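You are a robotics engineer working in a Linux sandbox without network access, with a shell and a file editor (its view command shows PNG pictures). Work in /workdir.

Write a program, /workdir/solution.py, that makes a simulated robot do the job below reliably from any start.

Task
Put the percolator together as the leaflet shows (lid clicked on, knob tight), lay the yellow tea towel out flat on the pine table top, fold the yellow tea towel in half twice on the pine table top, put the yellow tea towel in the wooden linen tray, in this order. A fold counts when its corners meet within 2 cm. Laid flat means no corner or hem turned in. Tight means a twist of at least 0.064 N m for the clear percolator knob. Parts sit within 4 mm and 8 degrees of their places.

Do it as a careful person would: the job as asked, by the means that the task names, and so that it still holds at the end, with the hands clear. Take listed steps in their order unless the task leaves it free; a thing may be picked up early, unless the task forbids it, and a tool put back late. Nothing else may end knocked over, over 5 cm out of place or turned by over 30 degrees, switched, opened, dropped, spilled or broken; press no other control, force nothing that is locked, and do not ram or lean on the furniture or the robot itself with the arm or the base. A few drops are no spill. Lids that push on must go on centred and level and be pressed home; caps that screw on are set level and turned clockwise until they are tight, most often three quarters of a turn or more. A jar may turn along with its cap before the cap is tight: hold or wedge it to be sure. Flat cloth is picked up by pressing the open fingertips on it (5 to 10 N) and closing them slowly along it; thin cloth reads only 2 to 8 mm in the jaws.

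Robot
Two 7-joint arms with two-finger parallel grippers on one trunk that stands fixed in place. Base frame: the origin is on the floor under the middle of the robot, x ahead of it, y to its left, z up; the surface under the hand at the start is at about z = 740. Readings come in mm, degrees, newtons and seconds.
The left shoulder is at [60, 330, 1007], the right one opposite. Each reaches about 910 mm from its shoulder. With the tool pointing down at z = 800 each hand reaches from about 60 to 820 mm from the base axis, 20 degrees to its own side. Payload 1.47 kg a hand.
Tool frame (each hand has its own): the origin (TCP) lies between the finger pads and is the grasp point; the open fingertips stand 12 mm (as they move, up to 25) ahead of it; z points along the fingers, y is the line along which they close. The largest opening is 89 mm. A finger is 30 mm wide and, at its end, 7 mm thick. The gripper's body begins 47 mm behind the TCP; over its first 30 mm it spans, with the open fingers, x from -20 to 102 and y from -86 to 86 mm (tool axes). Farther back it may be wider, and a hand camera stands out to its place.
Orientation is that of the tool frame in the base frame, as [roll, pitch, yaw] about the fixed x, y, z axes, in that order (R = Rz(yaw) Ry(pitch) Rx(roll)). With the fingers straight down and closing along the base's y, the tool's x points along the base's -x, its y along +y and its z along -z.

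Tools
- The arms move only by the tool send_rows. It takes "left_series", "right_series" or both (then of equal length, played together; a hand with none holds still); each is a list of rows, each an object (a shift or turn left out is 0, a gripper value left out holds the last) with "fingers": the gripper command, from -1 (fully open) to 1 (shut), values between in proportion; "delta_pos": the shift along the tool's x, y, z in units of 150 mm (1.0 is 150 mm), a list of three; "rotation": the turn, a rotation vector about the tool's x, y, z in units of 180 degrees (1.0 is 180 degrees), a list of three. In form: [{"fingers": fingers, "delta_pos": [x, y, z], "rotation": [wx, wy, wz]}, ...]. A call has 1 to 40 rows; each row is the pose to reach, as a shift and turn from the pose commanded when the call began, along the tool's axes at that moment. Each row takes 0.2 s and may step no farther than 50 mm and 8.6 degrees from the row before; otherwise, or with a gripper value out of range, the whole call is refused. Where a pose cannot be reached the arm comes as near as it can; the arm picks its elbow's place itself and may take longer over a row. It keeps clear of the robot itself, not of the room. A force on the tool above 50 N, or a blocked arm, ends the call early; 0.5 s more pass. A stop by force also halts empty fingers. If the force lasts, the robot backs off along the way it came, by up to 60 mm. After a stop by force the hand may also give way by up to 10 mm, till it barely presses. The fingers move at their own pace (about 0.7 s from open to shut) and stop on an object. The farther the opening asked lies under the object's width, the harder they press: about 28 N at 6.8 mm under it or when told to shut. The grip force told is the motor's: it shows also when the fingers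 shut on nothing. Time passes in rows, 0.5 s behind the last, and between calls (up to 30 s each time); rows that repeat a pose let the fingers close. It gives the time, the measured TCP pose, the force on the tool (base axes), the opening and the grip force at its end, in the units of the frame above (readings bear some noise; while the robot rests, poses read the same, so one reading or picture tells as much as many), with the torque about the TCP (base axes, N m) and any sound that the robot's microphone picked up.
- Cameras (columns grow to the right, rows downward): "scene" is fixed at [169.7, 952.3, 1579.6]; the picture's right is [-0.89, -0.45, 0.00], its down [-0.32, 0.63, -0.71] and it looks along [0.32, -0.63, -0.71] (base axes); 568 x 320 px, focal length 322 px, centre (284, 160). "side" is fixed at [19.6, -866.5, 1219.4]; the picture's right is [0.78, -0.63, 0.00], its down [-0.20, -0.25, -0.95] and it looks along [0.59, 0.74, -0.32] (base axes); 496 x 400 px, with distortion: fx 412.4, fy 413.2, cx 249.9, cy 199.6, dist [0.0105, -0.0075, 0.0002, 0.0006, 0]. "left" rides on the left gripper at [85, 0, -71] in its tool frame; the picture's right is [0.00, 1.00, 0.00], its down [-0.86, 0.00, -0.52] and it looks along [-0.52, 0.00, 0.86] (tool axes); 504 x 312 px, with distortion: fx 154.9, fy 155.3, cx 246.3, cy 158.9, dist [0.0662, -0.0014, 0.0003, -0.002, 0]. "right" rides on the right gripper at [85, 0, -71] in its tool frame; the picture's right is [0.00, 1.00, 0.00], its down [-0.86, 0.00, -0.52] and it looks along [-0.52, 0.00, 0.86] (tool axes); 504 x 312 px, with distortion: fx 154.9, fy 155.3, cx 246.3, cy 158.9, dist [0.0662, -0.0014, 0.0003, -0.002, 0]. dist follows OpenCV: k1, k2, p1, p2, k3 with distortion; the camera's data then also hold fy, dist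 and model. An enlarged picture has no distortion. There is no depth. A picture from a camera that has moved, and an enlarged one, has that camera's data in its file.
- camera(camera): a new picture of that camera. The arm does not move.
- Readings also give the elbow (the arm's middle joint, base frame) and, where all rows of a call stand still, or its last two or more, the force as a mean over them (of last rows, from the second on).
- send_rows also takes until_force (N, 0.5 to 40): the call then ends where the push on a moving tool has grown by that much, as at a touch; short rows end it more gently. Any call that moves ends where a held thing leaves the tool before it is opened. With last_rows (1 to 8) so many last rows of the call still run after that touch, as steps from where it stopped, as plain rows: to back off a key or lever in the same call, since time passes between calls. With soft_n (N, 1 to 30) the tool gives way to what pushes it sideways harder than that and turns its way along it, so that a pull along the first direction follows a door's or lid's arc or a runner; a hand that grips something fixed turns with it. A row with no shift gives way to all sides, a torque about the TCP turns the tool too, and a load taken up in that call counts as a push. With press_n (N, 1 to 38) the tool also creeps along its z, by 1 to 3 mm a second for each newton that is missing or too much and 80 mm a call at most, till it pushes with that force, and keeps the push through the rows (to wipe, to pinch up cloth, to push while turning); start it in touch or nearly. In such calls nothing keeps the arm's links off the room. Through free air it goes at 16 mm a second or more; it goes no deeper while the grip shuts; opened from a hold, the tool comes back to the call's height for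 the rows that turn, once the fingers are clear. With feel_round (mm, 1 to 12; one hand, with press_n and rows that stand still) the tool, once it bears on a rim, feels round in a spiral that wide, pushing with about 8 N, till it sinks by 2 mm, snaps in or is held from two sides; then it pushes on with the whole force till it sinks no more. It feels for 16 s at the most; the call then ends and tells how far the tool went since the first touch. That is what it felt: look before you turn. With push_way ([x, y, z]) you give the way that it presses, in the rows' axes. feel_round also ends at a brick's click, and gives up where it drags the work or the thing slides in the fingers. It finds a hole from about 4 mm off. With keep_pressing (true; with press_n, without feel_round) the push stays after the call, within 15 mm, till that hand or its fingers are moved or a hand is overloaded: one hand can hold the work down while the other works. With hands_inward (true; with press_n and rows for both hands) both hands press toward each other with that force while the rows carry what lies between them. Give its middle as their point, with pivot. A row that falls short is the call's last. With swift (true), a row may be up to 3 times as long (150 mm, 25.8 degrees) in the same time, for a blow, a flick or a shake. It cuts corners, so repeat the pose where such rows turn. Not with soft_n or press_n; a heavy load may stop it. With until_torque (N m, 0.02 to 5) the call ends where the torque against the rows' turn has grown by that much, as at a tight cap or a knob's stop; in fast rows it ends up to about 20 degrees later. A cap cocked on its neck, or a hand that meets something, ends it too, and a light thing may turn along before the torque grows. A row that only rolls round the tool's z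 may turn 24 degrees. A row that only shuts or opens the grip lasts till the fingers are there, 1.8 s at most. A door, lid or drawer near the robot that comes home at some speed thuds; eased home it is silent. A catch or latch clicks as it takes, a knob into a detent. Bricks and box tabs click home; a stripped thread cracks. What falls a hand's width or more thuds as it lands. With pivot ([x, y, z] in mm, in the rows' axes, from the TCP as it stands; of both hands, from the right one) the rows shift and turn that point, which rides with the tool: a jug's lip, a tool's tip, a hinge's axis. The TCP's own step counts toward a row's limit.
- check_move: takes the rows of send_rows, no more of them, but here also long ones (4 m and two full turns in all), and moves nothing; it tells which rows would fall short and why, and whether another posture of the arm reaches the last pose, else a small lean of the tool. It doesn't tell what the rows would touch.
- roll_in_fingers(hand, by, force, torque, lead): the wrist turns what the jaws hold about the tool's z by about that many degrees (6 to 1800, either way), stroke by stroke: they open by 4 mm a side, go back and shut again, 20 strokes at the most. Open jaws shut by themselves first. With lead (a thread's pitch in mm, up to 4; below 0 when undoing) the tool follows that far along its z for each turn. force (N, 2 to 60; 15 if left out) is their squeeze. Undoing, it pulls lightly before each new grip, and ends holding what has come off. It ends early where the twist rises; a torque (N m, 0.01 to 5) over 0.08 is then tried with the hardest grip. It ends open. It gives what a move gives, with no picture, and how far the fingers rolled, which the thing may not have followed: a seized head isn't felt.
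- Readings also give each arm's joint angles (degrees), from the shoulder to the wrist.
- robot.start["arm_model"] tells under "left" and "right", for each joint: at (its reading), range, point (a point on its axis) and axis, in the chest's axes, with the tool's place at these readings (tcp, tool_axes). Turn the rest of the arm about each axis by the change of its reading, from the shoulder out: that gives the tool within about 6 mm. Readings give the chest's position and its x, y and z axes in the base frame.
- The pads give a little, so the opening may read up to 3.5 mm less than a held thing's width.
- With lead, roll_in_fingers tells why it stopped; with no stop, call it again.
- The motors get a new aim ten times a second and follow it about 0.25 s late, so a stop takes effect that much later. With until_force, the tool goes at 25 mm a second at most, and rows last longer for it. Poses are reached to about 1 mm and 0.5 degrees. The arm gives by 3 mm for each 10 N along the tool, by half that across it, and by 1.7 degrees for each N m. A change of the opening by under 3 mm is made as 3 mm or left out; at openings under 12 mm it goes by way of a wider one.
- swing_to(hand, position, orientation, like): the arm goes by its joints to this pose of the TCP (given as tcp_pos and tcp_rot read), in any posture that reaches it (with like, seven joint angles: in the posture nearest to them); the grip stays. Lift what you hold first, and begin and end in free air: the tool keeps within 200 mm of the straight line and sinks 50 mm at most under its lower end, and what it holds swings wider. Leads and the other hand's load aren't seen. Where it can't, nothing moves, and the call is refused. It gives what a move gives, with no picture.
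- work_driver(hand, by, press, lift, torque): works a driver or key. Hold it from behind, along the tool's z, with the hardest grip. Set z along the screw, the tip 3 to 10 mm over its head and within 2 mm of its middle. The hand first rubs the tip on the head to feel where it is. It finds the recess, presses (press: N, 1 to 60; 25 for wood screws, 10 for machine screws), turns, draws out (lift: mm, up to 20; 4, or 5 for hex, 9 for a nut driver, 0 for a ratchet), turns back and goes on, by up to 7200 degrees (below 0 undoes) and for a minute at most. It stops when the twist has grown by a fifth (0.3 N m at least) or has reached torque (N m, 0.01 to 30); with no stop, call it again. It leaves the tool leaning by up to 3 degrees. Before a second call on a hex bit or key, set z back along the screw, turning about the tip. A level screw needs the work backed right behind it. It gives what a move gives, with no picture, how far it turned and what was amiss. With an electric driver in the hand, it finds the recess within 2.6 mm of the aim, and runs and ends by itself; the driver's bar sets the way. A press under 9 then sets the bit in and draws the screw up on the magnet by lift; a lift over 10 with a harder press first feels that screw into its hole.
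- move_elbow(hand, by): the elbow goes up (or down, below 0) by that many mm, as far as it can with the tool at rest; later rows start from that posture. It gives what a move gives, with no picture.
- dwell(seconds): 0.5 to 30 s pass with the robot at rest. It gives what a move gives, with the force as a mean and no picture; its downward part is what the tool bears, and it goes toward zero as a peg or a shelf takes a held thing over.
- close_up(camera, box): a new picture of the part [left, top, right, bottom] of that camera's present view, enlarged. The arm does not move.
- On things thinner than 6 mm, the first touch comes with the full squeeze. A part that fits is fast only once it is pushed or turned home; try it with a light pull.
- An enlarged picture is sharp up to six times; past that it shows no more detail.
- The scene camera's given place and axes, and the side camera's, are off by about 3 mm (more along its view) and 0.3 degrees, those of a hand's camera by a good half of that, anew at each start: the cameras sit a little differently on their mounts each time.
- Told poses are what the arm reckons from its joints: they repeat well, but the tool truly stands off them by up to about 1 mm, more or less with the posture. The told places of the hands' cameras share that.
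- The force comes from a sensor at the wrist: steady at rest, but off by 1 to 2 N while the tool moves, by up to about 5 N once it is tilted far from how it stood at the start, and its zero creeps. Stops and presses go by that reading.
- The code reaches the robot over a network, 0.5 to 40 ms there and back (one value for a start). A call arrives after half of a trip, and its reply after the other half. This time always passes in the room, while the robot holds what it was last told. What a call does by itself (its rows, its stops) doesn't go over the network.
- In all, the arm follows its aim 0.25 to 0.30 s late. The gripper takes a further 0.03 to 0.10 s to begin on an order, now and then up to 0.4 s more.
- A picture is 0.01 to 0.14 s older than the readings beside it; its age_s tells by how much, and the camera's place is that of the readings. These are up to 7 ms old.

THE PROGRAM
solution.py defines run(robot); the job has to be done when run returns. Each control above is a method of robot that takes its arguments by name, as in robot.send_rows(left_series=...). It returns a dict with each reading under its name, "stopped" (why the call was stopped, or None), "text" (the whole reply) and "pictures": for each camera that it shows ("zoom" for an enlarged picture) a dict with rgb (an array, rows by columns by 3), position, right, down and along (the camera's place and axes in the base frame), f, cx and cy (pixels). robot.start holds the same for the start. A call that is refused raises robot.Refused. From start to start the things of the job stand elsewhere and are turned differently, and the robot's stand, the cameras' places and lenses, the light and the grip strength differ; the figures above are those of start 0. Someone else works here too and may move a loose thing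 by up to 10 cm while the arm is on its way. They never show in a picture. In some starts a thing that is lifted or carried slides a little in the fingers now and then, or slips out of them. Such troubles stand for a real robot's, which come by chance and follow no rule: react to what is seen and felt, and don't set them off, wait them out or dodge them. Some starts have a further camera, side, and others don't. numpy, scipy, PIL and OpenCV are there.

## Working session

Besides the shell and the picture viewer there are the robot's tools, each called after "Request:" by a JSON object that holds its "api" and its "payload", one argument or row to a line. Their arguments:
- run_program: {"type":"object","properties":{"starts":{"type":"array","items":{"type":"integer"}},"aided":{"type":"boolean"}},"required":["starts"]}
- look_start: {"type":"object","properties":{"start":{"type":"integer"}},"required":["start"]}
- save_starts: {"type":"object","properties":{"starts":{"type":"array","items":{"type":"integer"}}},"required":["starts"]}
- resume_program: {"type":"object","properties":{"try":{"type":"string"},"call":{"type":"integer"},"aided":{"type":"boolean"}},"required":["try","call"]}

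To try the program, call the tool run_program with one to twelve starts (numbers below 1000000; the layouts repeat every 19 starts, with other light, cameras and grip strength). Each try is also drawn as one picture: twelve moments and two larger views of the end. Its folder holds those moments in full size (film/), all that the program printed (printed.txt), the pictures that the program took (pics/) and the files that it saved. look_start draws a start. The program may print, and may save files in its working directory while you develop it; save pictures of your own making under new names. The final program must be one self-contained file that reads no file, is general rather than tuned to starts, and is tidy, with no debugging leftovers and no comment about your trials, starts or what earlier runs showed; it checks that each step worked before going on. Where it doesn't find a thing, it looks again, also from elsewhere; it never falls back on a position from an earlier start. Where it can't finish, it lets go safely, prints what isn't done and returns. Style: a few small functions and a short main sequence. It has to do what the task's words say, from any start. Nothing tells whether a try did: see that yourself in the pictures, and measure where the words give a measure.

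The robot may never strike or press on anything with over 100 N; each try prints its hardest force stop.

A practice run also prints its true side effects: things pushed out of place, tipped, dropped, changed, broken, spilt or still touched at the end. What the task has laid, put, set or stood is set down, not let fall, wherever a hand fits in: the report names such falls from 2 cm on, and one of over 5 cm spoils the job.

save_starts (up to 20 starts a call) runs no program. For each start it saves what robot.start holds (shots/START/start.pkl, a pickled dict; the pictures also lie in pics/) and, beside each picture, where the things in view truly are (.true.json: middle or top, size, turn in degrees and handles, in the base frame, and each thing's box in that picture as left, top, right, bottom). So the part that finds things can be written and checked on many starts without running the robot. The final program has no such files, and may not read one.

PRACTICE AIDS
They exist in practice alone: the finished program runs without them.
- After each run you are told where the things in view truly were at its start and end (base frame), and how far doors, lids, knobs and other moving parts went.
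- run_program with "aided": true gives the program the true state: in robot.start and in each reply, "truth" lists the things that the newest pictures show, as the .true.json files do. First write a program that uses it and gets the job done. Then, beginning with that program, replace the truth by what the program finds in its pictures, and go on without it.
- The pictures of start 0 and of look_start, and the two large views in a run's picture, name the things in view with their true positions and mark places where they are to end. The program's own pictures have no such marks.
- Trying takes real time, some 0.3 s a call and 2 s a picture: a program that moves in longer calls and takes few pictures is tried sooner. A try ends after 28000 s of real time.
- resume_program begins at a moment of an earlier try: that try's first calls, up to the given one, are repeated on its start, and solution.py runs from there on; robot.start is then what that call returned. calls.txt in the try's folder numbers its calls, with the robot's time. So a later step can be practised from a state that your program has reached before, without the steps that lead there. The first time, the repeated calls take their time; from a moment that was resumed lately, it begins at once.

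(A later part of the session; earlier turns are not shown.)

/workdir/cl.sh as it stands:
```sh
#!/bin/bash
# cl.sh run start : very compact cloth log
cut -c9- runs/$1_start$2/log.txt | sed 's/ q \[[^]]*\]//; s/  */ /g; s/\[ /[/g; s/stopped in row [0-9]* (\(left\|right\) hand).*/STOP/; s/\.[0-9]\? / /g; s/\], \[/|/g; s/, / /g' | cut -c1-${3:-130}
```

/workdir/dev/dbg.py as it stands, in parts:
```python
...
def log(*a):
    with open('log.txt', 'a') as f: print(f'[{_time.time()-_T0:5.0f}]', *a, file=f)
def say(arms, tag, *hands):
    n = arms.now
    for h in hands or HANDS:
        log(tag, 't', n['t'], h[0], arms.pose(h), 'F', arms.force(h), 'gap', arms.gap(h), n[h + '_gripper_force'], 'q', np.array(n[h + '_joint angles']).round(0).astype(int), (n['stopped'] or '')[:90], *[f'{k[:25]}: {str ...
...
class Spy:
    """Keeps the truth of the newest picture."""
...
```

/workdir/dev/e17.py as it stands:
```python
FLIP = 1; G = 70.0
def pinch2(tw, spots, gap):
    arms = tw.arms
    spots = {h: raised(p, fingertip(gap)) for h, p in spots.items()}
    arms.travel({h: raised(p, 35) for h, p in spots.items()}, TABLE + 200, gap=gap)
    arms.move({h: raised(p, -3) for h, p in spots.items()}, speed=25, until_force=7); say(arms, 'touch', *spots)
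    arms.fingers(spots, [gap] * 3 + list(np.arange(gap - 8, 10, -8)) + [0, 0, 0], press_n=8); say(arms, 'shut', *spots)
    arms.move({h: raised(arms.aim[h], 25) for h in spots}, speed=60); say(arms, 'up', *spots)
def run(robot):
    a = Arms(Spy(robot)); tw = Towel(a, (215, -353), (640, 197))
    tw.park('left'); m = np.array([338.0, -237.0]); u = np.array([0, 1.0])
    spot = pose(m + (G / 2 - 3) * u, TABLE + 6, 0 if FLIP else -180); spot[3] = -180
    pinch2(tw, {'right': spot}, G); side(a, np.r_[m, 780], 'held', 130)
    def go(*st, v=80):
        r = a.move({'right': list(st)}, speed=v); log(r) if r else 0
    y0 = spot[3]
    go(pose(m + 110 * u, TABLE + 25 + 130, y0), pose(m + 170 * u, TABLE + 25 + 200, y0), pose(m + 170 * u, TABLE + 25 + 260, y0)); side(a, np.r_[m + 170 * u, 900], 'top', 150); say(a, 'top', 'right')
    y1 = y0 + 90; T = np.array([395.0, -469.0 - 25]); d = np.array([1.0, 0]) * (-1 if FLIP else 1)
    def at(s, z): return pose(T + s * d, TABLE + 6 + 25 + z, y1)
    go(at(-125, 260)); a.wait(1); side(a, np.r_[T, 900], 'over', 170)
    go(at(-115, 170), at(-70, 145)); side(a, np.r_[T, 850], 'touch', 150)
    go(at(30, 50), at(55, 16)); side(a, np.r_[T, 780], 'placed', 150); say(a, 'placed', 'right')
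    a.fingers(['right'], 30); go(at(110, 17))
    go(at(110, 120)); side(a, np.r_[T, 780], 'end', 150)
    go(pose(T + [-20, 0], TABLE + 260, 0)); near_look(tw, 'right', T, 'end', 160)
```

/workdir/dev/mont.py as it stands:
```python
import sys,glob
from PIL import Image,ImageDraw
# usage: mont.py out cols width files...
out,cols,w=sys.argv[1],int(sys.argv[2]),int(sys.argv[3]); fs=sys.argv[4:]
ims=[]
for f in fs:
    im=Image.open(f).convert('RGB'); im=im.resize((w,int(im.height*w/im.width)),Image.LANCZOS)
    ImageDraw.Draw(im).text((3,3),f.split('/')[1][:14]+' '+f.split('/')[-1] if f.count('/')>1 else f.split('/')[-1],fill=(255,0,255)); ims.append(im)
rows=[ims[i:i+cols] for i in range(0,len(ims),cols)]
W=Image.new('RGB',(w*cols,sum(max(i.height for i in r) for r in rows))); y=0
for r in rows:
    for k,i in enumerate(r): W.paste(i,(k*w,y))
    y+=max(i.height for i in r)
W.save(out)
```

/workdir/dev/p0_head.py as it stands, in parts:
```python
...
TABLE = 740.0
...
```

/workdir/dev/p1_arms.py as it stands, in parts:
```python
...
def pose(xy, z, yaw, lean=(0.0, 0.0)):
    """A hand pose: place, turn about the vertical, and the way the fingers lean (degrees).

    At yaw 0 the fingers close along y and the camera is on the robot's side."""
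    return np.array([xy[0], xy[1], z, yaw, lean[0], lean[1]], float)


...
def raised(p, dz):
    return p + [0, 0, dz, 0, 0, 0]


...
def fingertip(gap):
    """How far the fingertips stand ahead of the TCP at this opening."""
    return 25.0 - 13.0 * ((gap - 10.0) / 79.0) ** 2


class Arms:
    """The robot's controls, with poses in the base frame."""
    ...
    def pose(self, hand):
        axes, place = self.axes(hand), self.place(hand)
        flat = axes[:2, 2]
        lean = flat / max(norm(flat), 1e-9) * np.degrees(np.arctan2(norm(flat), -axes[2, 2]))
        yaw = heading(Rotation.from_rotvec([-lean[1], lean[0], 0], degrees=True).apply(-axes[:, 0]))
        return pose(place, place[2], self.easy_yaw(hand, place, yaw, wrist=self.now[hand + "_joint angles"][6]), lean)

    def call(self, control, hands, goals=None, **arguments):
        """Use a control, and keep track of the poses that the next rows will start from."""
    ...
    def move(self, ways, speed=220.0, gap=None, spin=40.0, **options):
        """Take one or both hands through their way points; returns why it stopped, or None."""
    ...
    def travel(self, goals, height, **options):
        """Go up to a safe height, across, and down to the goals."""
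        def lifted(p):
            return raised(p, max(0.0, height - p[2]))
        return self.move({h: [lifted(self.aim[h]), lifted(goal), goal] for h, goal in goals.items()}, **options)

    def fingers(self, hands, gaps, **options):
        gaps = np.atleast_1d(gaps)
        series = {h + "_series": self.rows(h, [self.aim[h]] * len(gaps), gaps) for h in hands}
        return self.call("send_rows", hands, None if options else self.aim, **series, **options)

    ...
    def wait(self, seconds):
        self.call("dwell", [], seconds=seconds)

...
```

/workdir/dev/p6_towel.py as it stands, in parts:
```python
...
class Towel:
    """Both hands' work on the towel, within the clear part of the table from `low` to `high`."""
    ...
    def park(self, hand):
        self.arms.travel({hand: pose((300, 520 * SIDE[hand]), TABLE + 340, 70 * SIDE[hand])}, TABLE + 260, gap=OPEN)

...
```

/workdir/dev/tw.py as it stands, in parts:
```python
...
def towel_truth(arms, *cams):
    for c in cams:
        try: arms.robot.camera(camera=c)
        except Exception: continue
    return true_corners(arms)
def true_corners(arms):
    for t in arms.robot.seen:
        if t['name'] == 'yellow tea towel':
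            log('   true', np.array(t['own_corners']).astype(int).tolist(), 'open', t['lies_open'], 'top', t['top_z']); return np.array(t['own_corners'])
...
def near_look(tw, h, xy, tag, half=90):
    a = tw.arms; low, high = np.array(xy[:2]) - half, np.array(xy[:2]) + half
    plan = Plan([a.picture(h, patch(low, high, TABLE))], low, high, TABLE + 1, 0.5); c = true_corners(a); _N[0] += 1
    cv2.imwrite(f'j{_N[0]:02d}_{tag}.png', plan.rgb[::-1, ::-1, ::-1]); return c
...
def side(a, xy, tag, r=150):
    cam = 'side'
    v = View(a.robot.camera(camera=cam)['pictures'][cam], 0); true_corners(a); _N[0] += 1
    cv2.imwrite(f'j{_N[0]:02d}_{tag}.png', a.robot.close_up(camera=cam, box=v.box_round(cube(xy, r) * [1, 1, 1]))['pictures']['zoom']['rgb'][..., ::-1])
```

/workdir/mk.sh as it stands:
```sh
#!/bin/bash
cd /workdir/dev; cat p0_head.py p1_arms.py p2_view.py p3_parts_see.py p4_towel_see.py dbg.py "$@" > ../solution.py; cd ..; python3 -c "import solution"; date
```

View /workdir/m0.png

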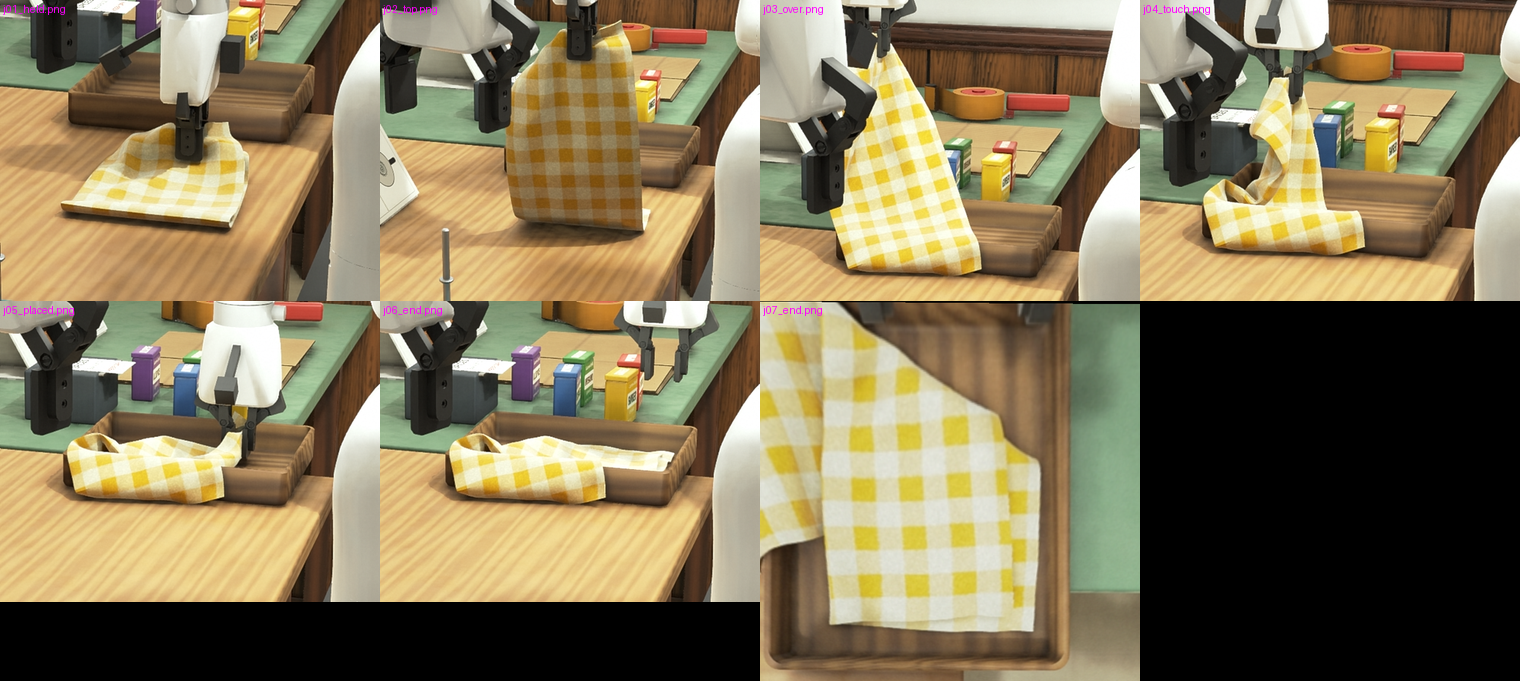

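```bash
cd /workdir; sed -i 's/FLIP = 1; G = 70.0/FLIP = 1; G = 44.0/; s/go(at(30, 50), at(55, 16))/go(at(40, 60), at(75, 16))/; s/go(at(110, 17))/go(at(120, 17))/; s/go(at(110, 120))/go(at(120, 120))/; s/go(at(-115, 170), at(-70, 145))/go(at(-115, 190), at(-70, 165))/' dev/e17.py; ./mk.sh p5_percolator.py p6_towel.py tw.py e17.py
```

```text
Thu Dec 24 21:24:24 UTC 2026
```

Request:
{"api": "resume_program", "payload": {
  "try": "025_start12",
  "call": 136,
  "aided": true
}}

```text
start 12: the program ran to its end; ended at 324 s after 29 calls; force stops 0; side effects: linen box was pushed out of place; picture: runs/028_start12/film.png
truly, at the start (base frame, mm): percolator pot middle [561.0, 339.0, 802.0], turned -48.0 degrees; pump stem middle [406.0, 251.0, 808.0], turned -87.0 degrees; grounds basket middle [399.0, 343.0, 764.0], turned -87.0 degrees; spreader plate middle [296.0, 260.0, 750.0], turned -87.0 degrees; percolator lid middle [293.0, 385.0, 756.0], turned -87.0 degrees; clear percolator knob middle [397.0, 432.0, 758.0], turned -87.0 degrees; yellow tea towel middle [452.0, -18.0, 765.0], its own corners [[366.0, -88.0, 741.0], [435.0, 27.0, 743.0], [410.0, 65.0, 742.0], [537.0, -123.0, 741.0]], 21% lying open; pine table top top [620.0, -2.0, 740.0], turned 90.0 degrees; linen box top [452.0, -253.0, 746.0], turned -83.0 degrees; wooden linen tray middle [452.0, -253.0, 762.0], turned -83.0 degrees; draining tray middle [344.0, 338.0, 746.0], turned -87.0 degrees; percolator leaflet middle [720.0, -2.0, 873.0], turned -90.0 degrees
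truly, at the end (base frame, mm): percolator pot middle [561.0, 339.0, 802.0], turned -48.0 degrees; pump stem middle [406.0, 251.0, 808.0], turned -87.0 degrees; grounds basket middle [399.0, 343.0, 764.0], turned -87.0 degrees; spreader plate middle [296.0, 260.0, 750.0], turned -87.0 degrees; percolator lid middle [293.0, 385.0, 756.0], turned -87.0 degrees; clear percolator knob middle [397.0, 432.0, 758.0], turned -87.0 degrees; yellow tea towel middle [398.0, -419.0, 760.0], its own corners [[265.0, -501.0, 747.0], [330.0, -348.0, 741.0], [353.0, -356.0, 741.0], [271.0, -539.0, 755.0]], 32% lying open; pine table top top [620.0, -2.0, 740.0], turned 90.0 degrees; linen box top [382.0, -470.0, 746.0], turned -91.0 degrees; wooden linen tray middle [382.0, -470.0, 762.0], turned -91.0 degrees; ginger tin middle [385.0, -735.0, 778.0], turned -95.0 degrees; nutmeg tin middle [465.0, -735.0, 778.0], turned -84.0 degrees; moving label middle [605.0, -715.0, 815.0], turned -90.0 degrees; draining tray middle [344.0, 338.0, 746.0], turned -87.0 degrees; paprika tin middle [390.0, -830.0, 778.0], turned -86.0 degrees; label feeder middle [631.0, -715.0, 777.0], turned -90.0 degrees
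```

```bash
cd /workdir; ./cl.sh 028 12 170 | grep -v seen; cd runs/028_start12; python3 ../../dev/mont.py ../../m0.png 4 380 j*.png
```

```text
touch t 288 r [338 -217 766 -179 -0 0.1] F [-1 -0 5.5] gap 44 0 
shut t 295 r [339 -217 768 -179 0 0.1] F [0 1 8 ] gap 4 3 
up t 297 r [338 -218 791 -179 -0 -0.2] F [-0 -0 0.3] gap 4 3 
 true [[285 -221 808|278 -239 741|292 -238 749|304 -234 773]] open 0.25 top 808.0
 true [[284 -50 1035|278 -239 741|292 -238 749|302 -80 1008]] open 0.23 top 1035.0
top t 301 r [337 -67 1025 -179 0 0 ] F [0 0 0 ] gap 4 2 
 true [[489 -538 1043|338 -355 743|363 -355 741|522 -533 1012]] open 0.29 top 1043.0
 true [[428 -516 943|335 -349 743|363 -355 741|468 -531 917]] open 0.26 top 944.0
 true [[298 -492 780|334 -347 743|363 -355 741|334 -528 765]] open 0.28 top 804.0
placed t 316 r [320 -494 786 -89 -0 0.1] F [0 -0 1.5] gap 4 3 
 true [[265 -501 747|330 -348 741|353 -356 741|271 -539 755]] open 0.32 top 802.0
 true [[265 -501 747|330 -348 741|353 -356 741|271 -539 755]] open 0.32 top 802.0
```

View /workdir/m0.png

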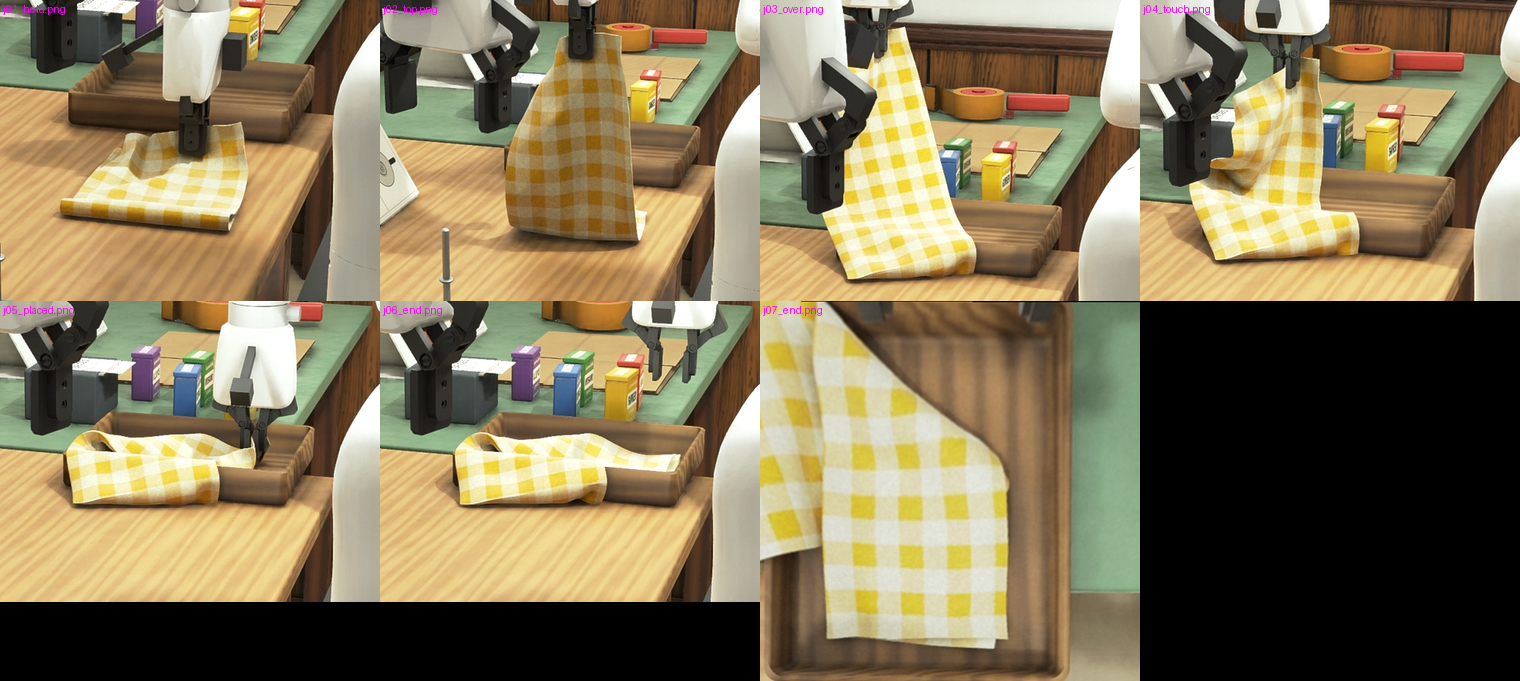

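```bash
cd /workdir
python3 - <<'E'
s=open('dev/e17.py').read()
a=s.index('def run')
s=s[:a].replace('FLIP = 1; G = 44.0','G = 44.0; IN = 20.0')+'''def run(robot):
    a = Arms(Spy(robot)); tw = Towel(a, (215, -353), (640, 197))
    tw.park('left'); m = np.array([345.0, -235.0]); u = np.array([0, 1.0])
    spot = pose(m + (G / 2 + IN) * u, TABLE + 6, -180)
    pinch2(tw, {'right': spot}, G); side(a, np.r_[m, 780], 'held', 130)
    def go(*st, v=80):
        r = a.move({'right': list(st)}, speed=v); log(r) if r else 0
    y0 = spot[3]
    go(pose(m + 110 * u, TABLE + 25 + 130, y0), pose(m + 130 * u, TABLE + 25 + 250, y0)); side(a, np.r_[m + 130 * u, 900], 'top', 150); say(a, 'top', 'right')
    if true_corners(a)[:, 2].min() < 900: return
    y1 = y0 + 90; T = np.array([395.0, -469.0 - 12]); d = np.array([1.0, 0]); R = 217 - IN - G
    def at(s, z): return pose(T + s * d, TABLE + 6 + 25 + z, y1)
    go(at(-125, 250)); a.wait(1)
    go(at(-115, R + 10), at(-70, R - 15)); side(a, np.r_[T, 850], 'touch', 150)
    go(at(R - 130, 50), at(R - 105, 30), at(R - 105, 14)); side(a, np.r_[T, 780], 'placed', 150); say(a, 'placed', 'right')
    a.fingers(['right'], [0, 0, 0], press_n=4)
    for g in (15, 25, 35, G): a.move({'right': a.aim['right'] + np.r_[5 * d, 0, 0, 0, 0]}, gap=g, press_n=4)
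    go(raised(a.aim['right'], 120)); side(a, np.r_[T, 780], 'end', 150)
    go(pose(T + [20, 0], TABLE + 260, 0)); near_look(tw, 'right', T, 'end', 160)
'''
open('dev/e17.py','w').write(s)
E
./mk.sh p5_percolator.py p6_towel.py tw.py e17.py
```

```text
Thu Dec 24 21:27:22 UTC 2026
```

Request:
{"api": "resume_program", "payload": {
  "try": "025_start12",
  "call": 136,
  "aided": true
}}

```text
start 12: the program ran to its end; ended at 297 s after 11 calls; force stops 0; side effects: linen box was pushed out of place; check towel is still touched; picture: runs/029_start12/film.png
truly, at the start (base frame, mm): percolator pot middle [561.0, 339.0, 802.0], turned -48.0 degrees; pump stem middle [406.0, 251.0, 808.0], turned -87.0 degrees; grounds basket middle [399.0, 343.0, 764.0], turned -87.0 degrees; spreader plate middle [296.0, 260.0, 750.0], turned -87.0 degrees; percolator lid middle [293.0, 385.0, 756.0], turned -87.0 degrees; clear percolator knob middle [397.0, 432.0, 758.0], turned -87.0 degrees; yellow tea towel middle [452.0, -18.0, 765.0], its own corners [[366.0, -88.0, 741.0], [435.0, 27.0, 743.0], [410.0, 65.0, 742.0], [537.0, -123.0, 741.0]], 21% lying open; pine table top top [620.0, -2.0, 740.0], turned 90.0 degrees; linen box top [452.0, -253.0, 746.0], turned -83.0 degrees; wooden linen tray middle [452.0, -253.0, 762.0], turned -83.0 degrees; draining tray middle [344.0, 338.0, 746.0], turned -87.0 degrees; percolator leaflet middle [720.0, -2.0, 873.0], turned -90.0 degrees
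truly, at the end (base frame, mm): percolator pot middle [561.0, 339.0, 802.0], turned -48.0 degrees; pump stem middle [406.0, 251.0, 808.0], turned -87.0 degrees; grounds basket middle [399.0, 343.0, 764.0], turned -87.0 degrees; spreader plate middle [296.0, 260.0, 750.0], turned -87.0 degrees; percolator lid middle [293.0, 385.0, 756.0], turned -87.0 degrees; clear percolator knob middle [397.0, 432.0, 758.0], turned -87.0 degrees; yellow tea towel middle [359.0, -126.0, 822.0], its own corners [[277.0, -124.0, 975.0], [274.0, -225.0, 741.0], [288.0, -223.0, 749.0], [378.0, -184.0, 793.0]], 18% lying open; pine table top top [620.0, -2.0, 740.0], turned 90.0 degrees; linen box top [395.0, -469.0, 746.0], turned -90.0 degrees; draining tray middle [344.0, 338.0, 746.0], turned -87.0 degrees; percolator leaflet middle [720.0, -2.0, 873.0], turned -90.0 degrees; nylon bearing ring middle [555.0, 655.0, 744.0], turned -90.0 degrees
```

```bash
cd /workdir; ./cl.sh 029 12 170 | grep -v seen; cd runs/029_start12; python3 ../../dev/mont.py ../../m0.png 4 380 j*.png
```

```text
touch t 288 r [345 -192 768 -180 0 -0.1] F [-0 -0 3.7] gap 44 0 STOP
shut t 291 r [346 -192 769 -180 0 0 ] F [0 -1 7.4] gap 2 20 
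up t 293 r [345 -193 791 -179 0 0 ] F [0 0 0.3] gap 2 20 
 true [[278 -211 751|273 -225 741|288 -224 749|297 -227 760]] open 0.25 top 788.0
 true [[277 -124 975|274 -225 741|288 -223 749|377 -186 794]] open 0.18 top 1008.0
top t 297 r [345 -105 1015 -179 0 0 ] F [0 -0 0.3] gap 2 20 
 true [[277 -124 975|274 -225 741|288 -223 749|377 -186 794]] open 0.18 top 1008.0
```

View /workdir/m0.png

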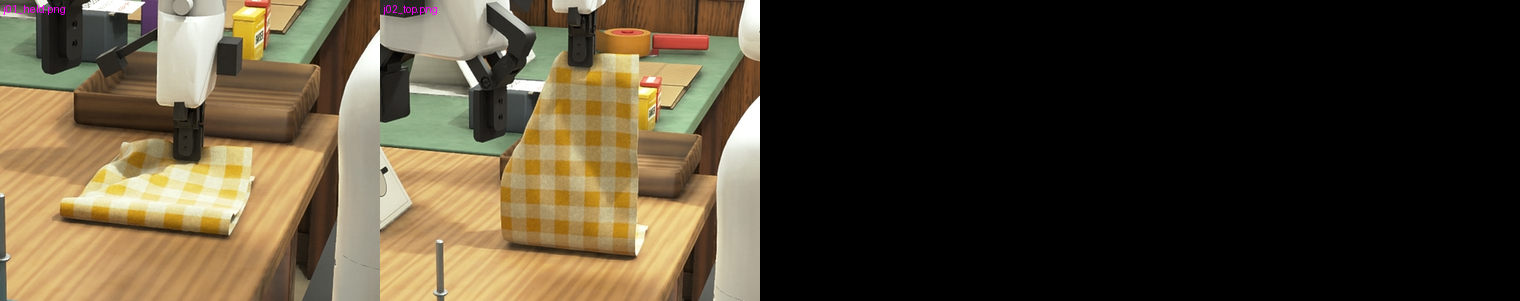

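```bash
cd /workdir
python3 - <<'E'
s=open('dev/e17.py').read()
a=s.index('def pinch2'); b=s.index('def run')
s='G = 48.0; IN = -5.0; TILT = 6.0\n'+'''def scoop(tw, h, edge, u, yaw, gap, tilt):
    arms = tw.arms
    p = pose(edge + (gap / 2 + IN - 23 * np.sin(np.radians(tilt))) * u, TABLE + fingertip(gap) + 3, yaw, tilt * u)
    arms.travel({h: raised(p, 35)}, TABLE + 200, gap=gap)
    arms.move({h: raised(p, -4)}, speed=25, until_force=7); say(arms, 'touch', h)
    arms.fingers([h], [gap] * 4, press_n=8); say(arms, 'press', h); log(arms.now[h + '_ft_torque'])
    gaps = np.r_[np.arange(gap, 12, -5), 8, 8, 8]
    rows = arms.rows(h, [arms.aim[h] + np.r_[(gap - g) / 2 * u, 0, 0, 0, 0] for g in gaps], np.r_[gap, gaps[:-4], 0, 0, 0])
    arms.call('send_rows', [h], **{h + '_series': rows}, press_n=8); say(arms, 'shut', h)
    arms.move({h: raised(arms.aim[h], 25)}, speed=60); say(arms, 'up', h)
'''+s[b:]
s=s.replace("pinch2(tw, {'right': spot}, G)","scoop(tw, 'right', m, u, -180, G, TILT)")
open('dev/e17.py','w').write(s)
E
./mk.sh p5_percolator.py p6_towel.py tw.py e17.py
```

```text
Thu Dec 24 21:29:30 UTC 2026
```

Request:
{"api": "resume_program", "payload": {
  "try": "025_start12",
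  "call": 136,
  "aided": true
}}

```text
start 12: the program ran to its end; ended at 322 s after 31 calls; force stops 0; side effects: linen box was pushed out of place; picture: runs/030_start12/film.png
truly, at the start (base frame, mm): percolator pot middle [561.0, 339.0, 802.0], turned -48.0 degrees; pump stem middle [406.0, 251.0, 808.0], turned -87.0 degrees; grounds basket middle [399.0, 343.0, 764.0], turned -87.0 degrees; spreader plate middle [296.0, 260.0, 750.0], turned -87.0 degrees; percolator lid middle [293.0, 385.0, 756.0], turned -87.0 degrees; clear percolator knob middle [397.0, 432.0, 758.0], turned -87.0 degrees; yellow tea towel middle [452.0, -18.0, 765.0], its own corners [[366.0, -88.0, 741.0], [435.0, 27.0, 743.0], [410.0, 65.0, 742.0], [537.0, -123.0, 741.0]], 21% lying open; pine table top top [620.0, -2.0, 740.0], turned 90.0 degrees; linen box top [452.0, -253.0, 746.0], turned -83.0 degrees; wooden linen tray middle [452.0, -253.0, 762.0], turned -83.0 degrees; draining tray middle [344.0, 338.0, 746.0], turned -87.0 degrees; percolator leaflet middle [720.0, -2.0, 873.0], turned -90.0 degrees
truly, at the end (base frame, mm): percolator pot middle [561.0, 339.0, 802.0], turned -48.0 degrees; pump stem middle [406.0, 251.0, 808.0], turned -87.0 degrees; grounds basket middle [399.0, 343.0, 764.0], turned -87.0 degrees; spreader plate middle [296.0, 260.0, 750.0], turned -87.0 degrees; percolator lid middle [293.0, 385.0, 756.0], turned -87.0 degrees; clear percolator knob middle [397.0, 432.0, 758.0], turned -87.0 degrees; yellow tea towel middle [384.0, -469.0, 759.0], its own corners [[507.0, -546.0, 750.0], [334.0, -541.0, 747.0], [493.0, -512.0, 747.0], [510.0, -524.0, 761.0]], 26% lying open; pine table top top [620.0, -2.0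, 740.0], turned 90.0 degrees; linen box top [395.0, -469.0, 746.0], turned -90.0 degrees; wooden linen tray middle [395.0, -469.0, 762.0], turned -90.0 degrees; ginger tin middle [385.0, -735.0, 778.0], turned -95.0 degrees; nutmeg tin middle [465.0, -735.0, 778.0], turned -84.0 degrees; moving label middle [605.0, -715.0, 815.0], turned -90.0 degrees; draining tray middle [344.0, 338.0, 746.0], turned -87.0 degrees; label feeder middle [631.0, -715.0, 777.0], turned -90.0 degrees; paprika tin middle [390.0, -830.0, 778.0], turned -86.0 degrees
```

```bash
cd /workdir; ./cl.sh 030 12 170 | grep -v seen; cd runs/030_start12; python3 ../../dev/mont.py ../../m0.png 4 380 j*.png
```

```text
touch t 288 r [345 -217 766 -179 -0 5.7] F [0 0 2.4] gap 48 0 STOP
press t 289 r [345 -218 764 -179 -0 5.6] F [0 -1 5.8] gap 49 1 
[-0.12 0.16 0.03]
shut t 292 r [347 -198 767 -179 -0 6 ] F [-0 -0 8.5] gap 4 19 
up t 293 r [345 -197 791 -179 -0 5.9] F [0 0 0 ] gap 4 20 
 true [[282 -207 807|302 -218 776|301 -202 773|309 -214 784]] open 0.24 top 807.0
 true [[281 -99 1033|302 -132 995|302 -111 996|307 -122 1008]] open 0.09 top 1033.0
top t 297 r [345 -105 1014 -180 -0 0 ] F [0 -0 -0.1] gap 4 19 
 true [[281 -99 1033|302 -132 995|302 -111 996|307 -122 1008]] open 0.09 top 1033.0
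 true [[335 -544 941|320 -540 753|330 -525 908|343 -519 922]] open 0.15 top 943.0
 true [[476 -544 799|334 -541 747|472 -523 764|483 -518 778]] open 0.23 top 800.0
placed t 311 r [463 -480 785 -89 -0 -0.1] F [-0 -0 2.9] gap 4 20 
 true [[507 -546 750|334 -541 747|493 -512 747|510 -524 761]] open 0.26 top 790.0
 true [[507 -546 750|334 -541 747|493 -512 747|510 -524 761]] open 0.26 top 790.0
```

View /workdir/m0.png

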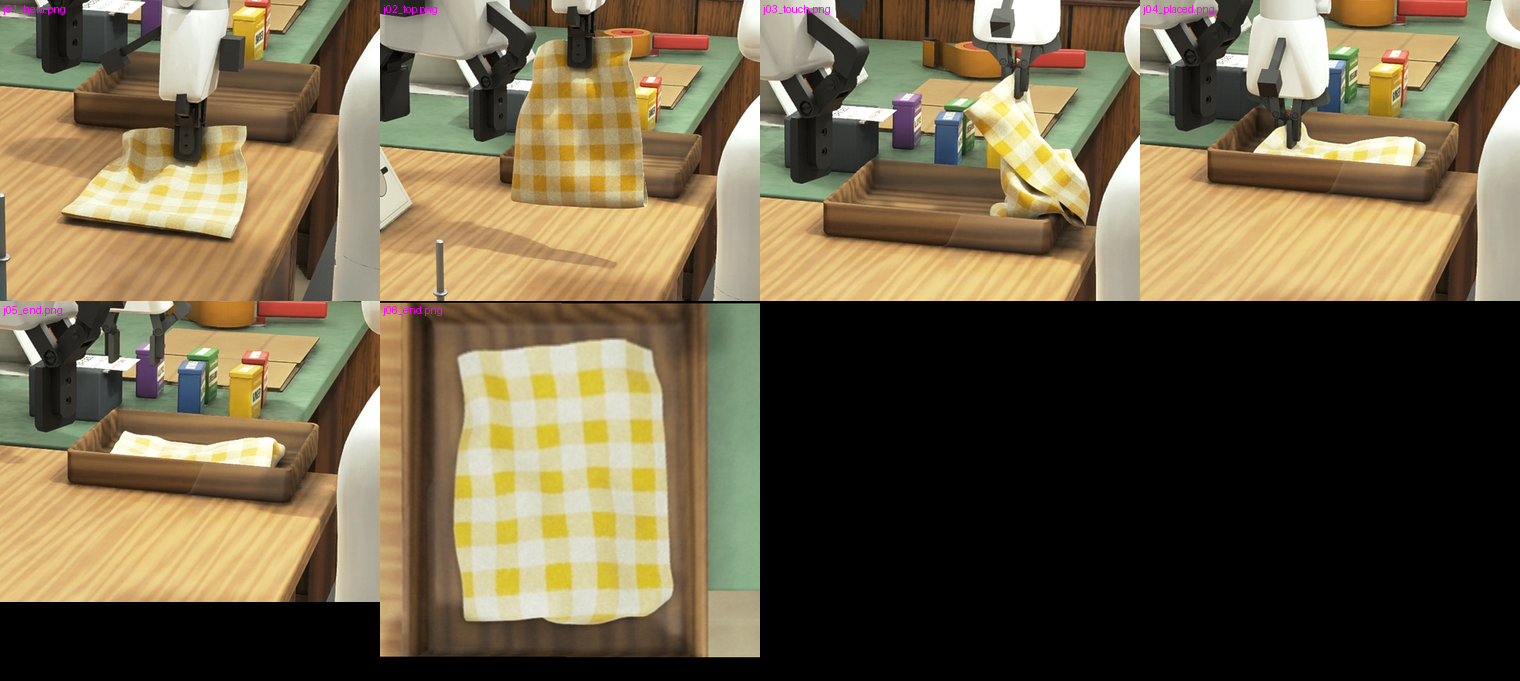

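```bash
cd /workdir
python3 - <<'E'
s=open('dev/e17.py').read()
s=s.replace('G = 48.0; IN = -5.0; TILT = 6.0','G = 86.0; IN = -5.0; TILT = 3.5').replace('[345.0, -235.0]','[320.0, -235.0]').replace('-469.0 - 12','-469.0 - 35')
s=s.replace("go(at(-125, 250)); a.wait(1)","go(at(-100, 250)); towel_truth(a, 'side'); a.wait(3); towel_truth(a, 'side')")
s=s.replace("go(at(-115, R + 10), at(-70, R - 15));","go(at(-100, R + 35)); towel_truth(a, 'side'); go(at(-60, R - 5));")
s=s.replace("for g in (15, 25, 35, G)","for g in np.r_[15:G:10]")
s=s.replace("R - 130, 50), at(R - 105, 30), at(R - 105, 14)","R - 135, 50), at(R - 110, 30), at(R - 110, 14)")
open('dev/e17.py','w').write(s)
E
./mk.sh p5_percolator.py p6_towel.py tw.py e17.py
```

```text
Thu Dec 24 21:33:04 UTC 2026
```

Request:
{"api": "resume_program", "payload": {
  "try": "025_start12",
  "call": 136,
  "aided": true
}}

```text
start 12: the program ran to its end; ended at 329 s after 39 calls; force stops 0; side effects: linen box was pushed out of place; picture: runs/031_start12/film.png
truly, at the start (base frame, mm): percolator pot middle [561.0, 339.0, 802.0], turned -48.0 degrees; pump stem middle [406.0, 251.0, 808.0], turned -87.0 degrees; grounds basket middle [399.0, 343.0, 764.0], turned -87.0 degrees; spreader plate middle [296.0, 260.0, 750.0], turned -87.0 degrees; percolator lid middle [293.0, 385.0, 756.0], turned -87.0 degrees; clear percolator knob middle [397.0, 432.0, 758.0], turned -87.0 degrees; yellow tea towel middle [452.0, -18.0, 765.0], its own corners [[366.0, -88.0, 741.0], [435.0, 27.0, 743.0], [410.0, 65.0, 742.0], [537.0, -123.0, 741.0]], 21% lying open; pine table top top [620.0, -2.0, 740.0], turned 90.0 degrees; linen box top [452.0, -253.0, 746.0], turned -83.0 degrees; wooden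 linen tray middle [452.0, -253.0, 762.0], turned -83.0 degrees; draining tray middle [344.0, 338.0, 746.0], turned -87.0 degrees; percolator leaflet middle [720.0, -2.0, 873.0], turned -90.0 degrees
truly, at the end (base frame, mm): percolator pot middle [561.0, 339.0, 802.0], turned -48.0 degrees; pump stem middle [406.0, 251.0, 808.0], turned -87.0 degrees; grounds basket middle [399.0, 343.0, 764.0], turned -87.0 degrees; spreader plate middle [296.0, 260.0, 750.0], turned -87.0 degrees; percolator lid middle [293.0, 385.0, 756.0], turned -87.0 degrees; clear percolator knob middle [397.0, 432.0, 758.0], turned -87.0 degrees; yellow tea towel middle [380.0, -470.0, 757.0], its own corners [[470.0, -539.0, 750.0], [467.0, -541.0, 747.0], [457.0, -533.0, 749.0], [463.0, -528.0, 748.0]], 23% lying open; pine table top top [620.0, -2.0, 740.0], turned 90.0 degrees; linen box top [395.0, -469.0, 746.0], turned -90.0 degrees; wooden linen tray middle [395.0, -469.0, 762.0], turned -90.0 degrees; ginger tin middle [385.0, -735.0, 778.0], turned -95.0 degrees; nutmeg tin middle [465.0, -735.0, 778.0], turned -84.0 degrees; moving label middle [605.0, -715.0, 815.0], turned -90.0 degrees; label feeder middle [631.0, -715.0, 777.0], turned -90.0 degrees; draining tray middle [344.0, 338.0, 746.0], turned -87.0 degrees; paprika tin middle [390.0, -830.0, 778.0], turned -86.0 degrees
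```

```bash
cd /workdir; ./cl.sh 031 12 170 | grep -v seen; cd runs/031_start12; python3 ../../dev/mont.py ../../m0.png 6 300 j*.png
```

```text
touch t 287 r [319 -198 756 -180 -0 3.4] F [0 -0 1.3] gap 86 0 STOP
press t 289 r [319 -198 755 -180 -0 3.1] F [-2 -1 7.5] gap 87 3 
[-0.3 0.0 -0.12]
shut t 293 r [321 -160 768 -179 -0 3.4] F [0 -2 7.1] gap 7 14 
up t 294 r [319 -160 791 -179 -0 3.3] F [-0 -0 0.4] gap 6 12 
 true [[277 -158 792|293 -166 751|289 -161 774|294 -162 773]] open 0.22 top 812.0
 true [[279 -104 1015|294 -114 975|291 -108 998|295 -109 997]] open 0.09 top 1036.0
top t 298 r [320 -106 1015 -180 -0 0 ] F [-0 -0 -0.2] gap 6 13 
 true [[279 -104 1015|294 -114 975|291 -108 998|295 -109 997]] open 0.09 top 1036.0
 true [[297 -543 1021|302 -532 979|298 -535 1003|298 -529 1002]] open 0.08 top 1041.0
 true [[297 -543 1021|302 -532 979|298 -535 1003|298 -529 1002]] open 0.08 top 1041.0
 true [[296 -542 943|301 -532 902|297 -534 925|297 -528 924]] open 0.08 top 963.0
 true [[337 -543 903|342 -532 861|338 -535 885|338 -528 883]] open 0.12 top 923.0
 true [[423 -542 786|430 -536 747|423 -534 768|423 -528 766]] open 0 top 806.0
placed t 314 r [420 -503 784 -90 0 0.1] F [0 -0 0.4] gap 6 11 
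 true [[470 -539 750|467 -541 747|457 -533 749|463 -528 748]] open 0.23 top 783.0
 true [[470 -539 750|467 -541 747|457 -533 749|463 -528 748]] open 0.23 top 783.0
```

View /workdir/m0.png

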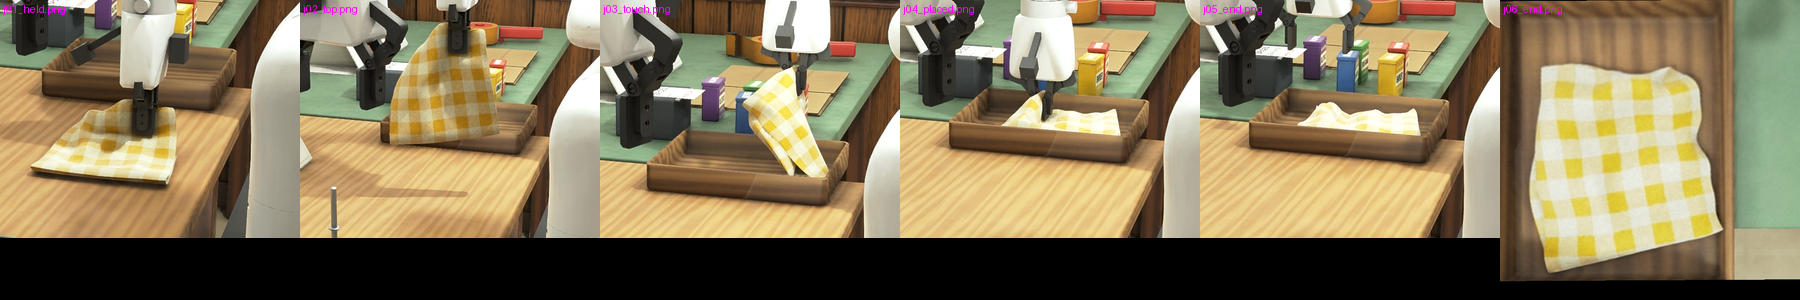

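```bash
cd /workdir
python3 - <<'E'
s=open('dev/e17.py').read()
a=s.index("    y1 = y0 + 90")
s=s[:a].replace('[320.0, -235.0]','[338.0, -235.0]')+'''    y1 = y0 - 90; T = np.array([395.0, -469.0 + 20]); d = np.array([1.0, 0]); R = 217 - IN - G
    def at(s, z): return pose(T + s * d, TABLE + 6 + 25 + z, y1)
    go(at(-100, 250)); a.wait(1)
    go(at(-105, R + 35), at(-60, R - 5)); side(a, np.r_[T, 850], 'touch', 150)
    go(at(R - 140, 50), at(R - 112, 18)); side(a, np.r_[T, 780], 'placed', 150); say(a, 'placed', 'right')
    a.fingers(['right'], 30); towel_truth(a, 'side'); go(at(110, 17), v=60); say(a, 'ironed', 'right')
    go(raised(a.aim['right'], 120)); side(a, np.r_[T, 780], 'end', 150)
    go(pose(T + [20, 0], TABLE + 260, 0)); near_look(tw, 'right', T, 'end', 160)
'''
open('dev/e17.py','w').write(s)
E
./mk.sh p5_percolator.py p6_towel.py tw.py e17.py
```

```text
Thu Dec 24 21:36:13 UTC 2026
```

Request:
{"api": "resume_program", "payload": {
  "try": "025_start12",
  "call": 136,
  "aided": true
}}

```text
start 12: the program ran to its end; ended at 325 s after 29 calls; force stops 0; side effects: linen box was pushed out of place; picture: runs/032_start12/film.png
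truly, at the start (base frame, mm): percolator pot middle [561.0, 339.0, 802.0], turned -48.0 degrees; pump stem middle [406.0, 251.0, 808.0], turned -87.0 degrees; grounds basket middle [399.0, 343.0, 764.0], turned -87.0 degrees; spreader plate middle [296.0, 260.0, 750.0], turned -87.0 degrees; percolator lid middle [293.0, 385.0, 756.0], turned -87.0 degrees; clear percolator knob middle [397.0, 432.0, 758.0], turned -87.0 degrees; yellow tea towel middle [452.0, -18.0, 765.0], its own corners [[366.0, -88.0, 741.0], [435.0, 27.0, 743.0], [410.0, 65.0, 742.0], [537.0, -123.0, 741.0]], 21% lying open; pine table top top [620.0, -2.0, 740.0], turned 90.0 degrees; linen box top [452.0, -253.0, 746.0], turned -83.0 degrees; wooden linen tray middle [452.0, -253.0, 762.0], turned -83.0 degrees; draining tray middle [344.0, 338.0, 746.0], turned -87.0 degrees; percolator leaflet middle [720.0, -2.0, 873.0], turned -90.0 degrees
truly, at the end (base frame, mm): percolator pot middle [561.0, 339.0, 802.0], turned -48.0 degrees; pump stem middle [406.0, 251.0, 808.0], turned -87.0 degrees; grounds basket middle [399.0, 343.0, 764.0], turned -87.0 degrees; spreader plate middle [296.0, 260.0, 750.0], turned -87.0 degrees; percolator lid middle [293.0, 385.0, 756.0], turned -87.0 degrees; clear percolator knob middle [397.0, 432.0, 758.0], turned -87.0 degrees; yellow tea towel middle [421.0, -461.0, 754.0], its own corners [[533.0, -376.0, 774.0], [485.0, -383.0, 768.0], [504.0, -396.0, 757.0], [526.0, -399.0, 763.0]], 27% lying open; pine table top top [620.0, -2.0, 740.0], turned 90.0 degrees; linen box top [398.0, -468.0, 746.0], turned -90.0 degrees; wooden linen tray middle [398.0, -468.0, 762.0], turned -90.0 degrees; ginger tin middle [385.0, -735.0, 778.0], turned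 -95.0 degrees; nutmeg tin middle [465.0, -735.0, 778.0], turned -84.0 degrees; moving label middle [605.0, -715.0, 815.0], turned -90.0 degrees; draining tray middle [344.0, 338.0, 746.0], turned -87.0 degrees; label feeder middle [631.0, -715.0, 777.0], turned -90.0 degrees; paprika tin middle [390.0, -830.0, 778.0], turned -86.0 degrees
```

```bash
cd /workdir; ./cl.sh 032 12 170 | grep -v seen; cd runs/032_start12; python3 ../../dev/mont.py ../../m0.png 6 300 j*.png
```

```text
touch t 287 r [337 -198 756 -179 -0 3.5] F [0 -0 0.8] gap 86 0 STOP
press t 289 r [338 -198 754 -180 -0 2.9] F [-3 -2 8.8] gap 87 4 
[-0.39 -0.04 -0.19]
shut t 294 r [339 -159 767 -180 0 3.9] F [0 -1 7.4] gap 10 17 
up t 295 r [337 -160 791 -180 -0 3.8] F [0 0 -0.1] gap 9 16 
 true [[282 -186 781|275 -167 783|286 -163 780|296 -173 769]] open 0.22 top 813.0
 true [[283 -130 1006|275 -109 1004|288 -107 1003|297 -118 993]] open 0.08 top 1036.0
top t 299 r [338 -104 1014 -180 0 -0.2] F [0 -0 -0.1] gap 9 17 
 true [[283 -130 1006|275 -109 1004|288 -107 1003|297 -118 993]] open 0.08 top 1036.0
 true [[312 -393 893|330 -388 894|334 -399 894|323 -406 882]] open 0 top 924.0
 true [[396 -394 779|412 -389 782|417 -399 781|406 -406 769]] open 0.18 top 815.0
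placed t 311 r [419 -449 789 -269 0 -0.1] F [-0 -0 1.7] gap 8 15 
 true [[393 -390 766|406 -383 771|409 -394 774|395 -404 765]] open 0.18 top 823.0
ironed t 315 r [504 -448 787 -269 -0 -0 ] F [-1 0 0.5] gap 29 0 
 true [[533 -376 774|485 -383 768|504 -396 757|526 -399 763]] open 0.27 top 789.0
 true [[533 -376 774|485 -383 768|504 -396 757|526 -399 763]] open 0.27 top 789.0
```

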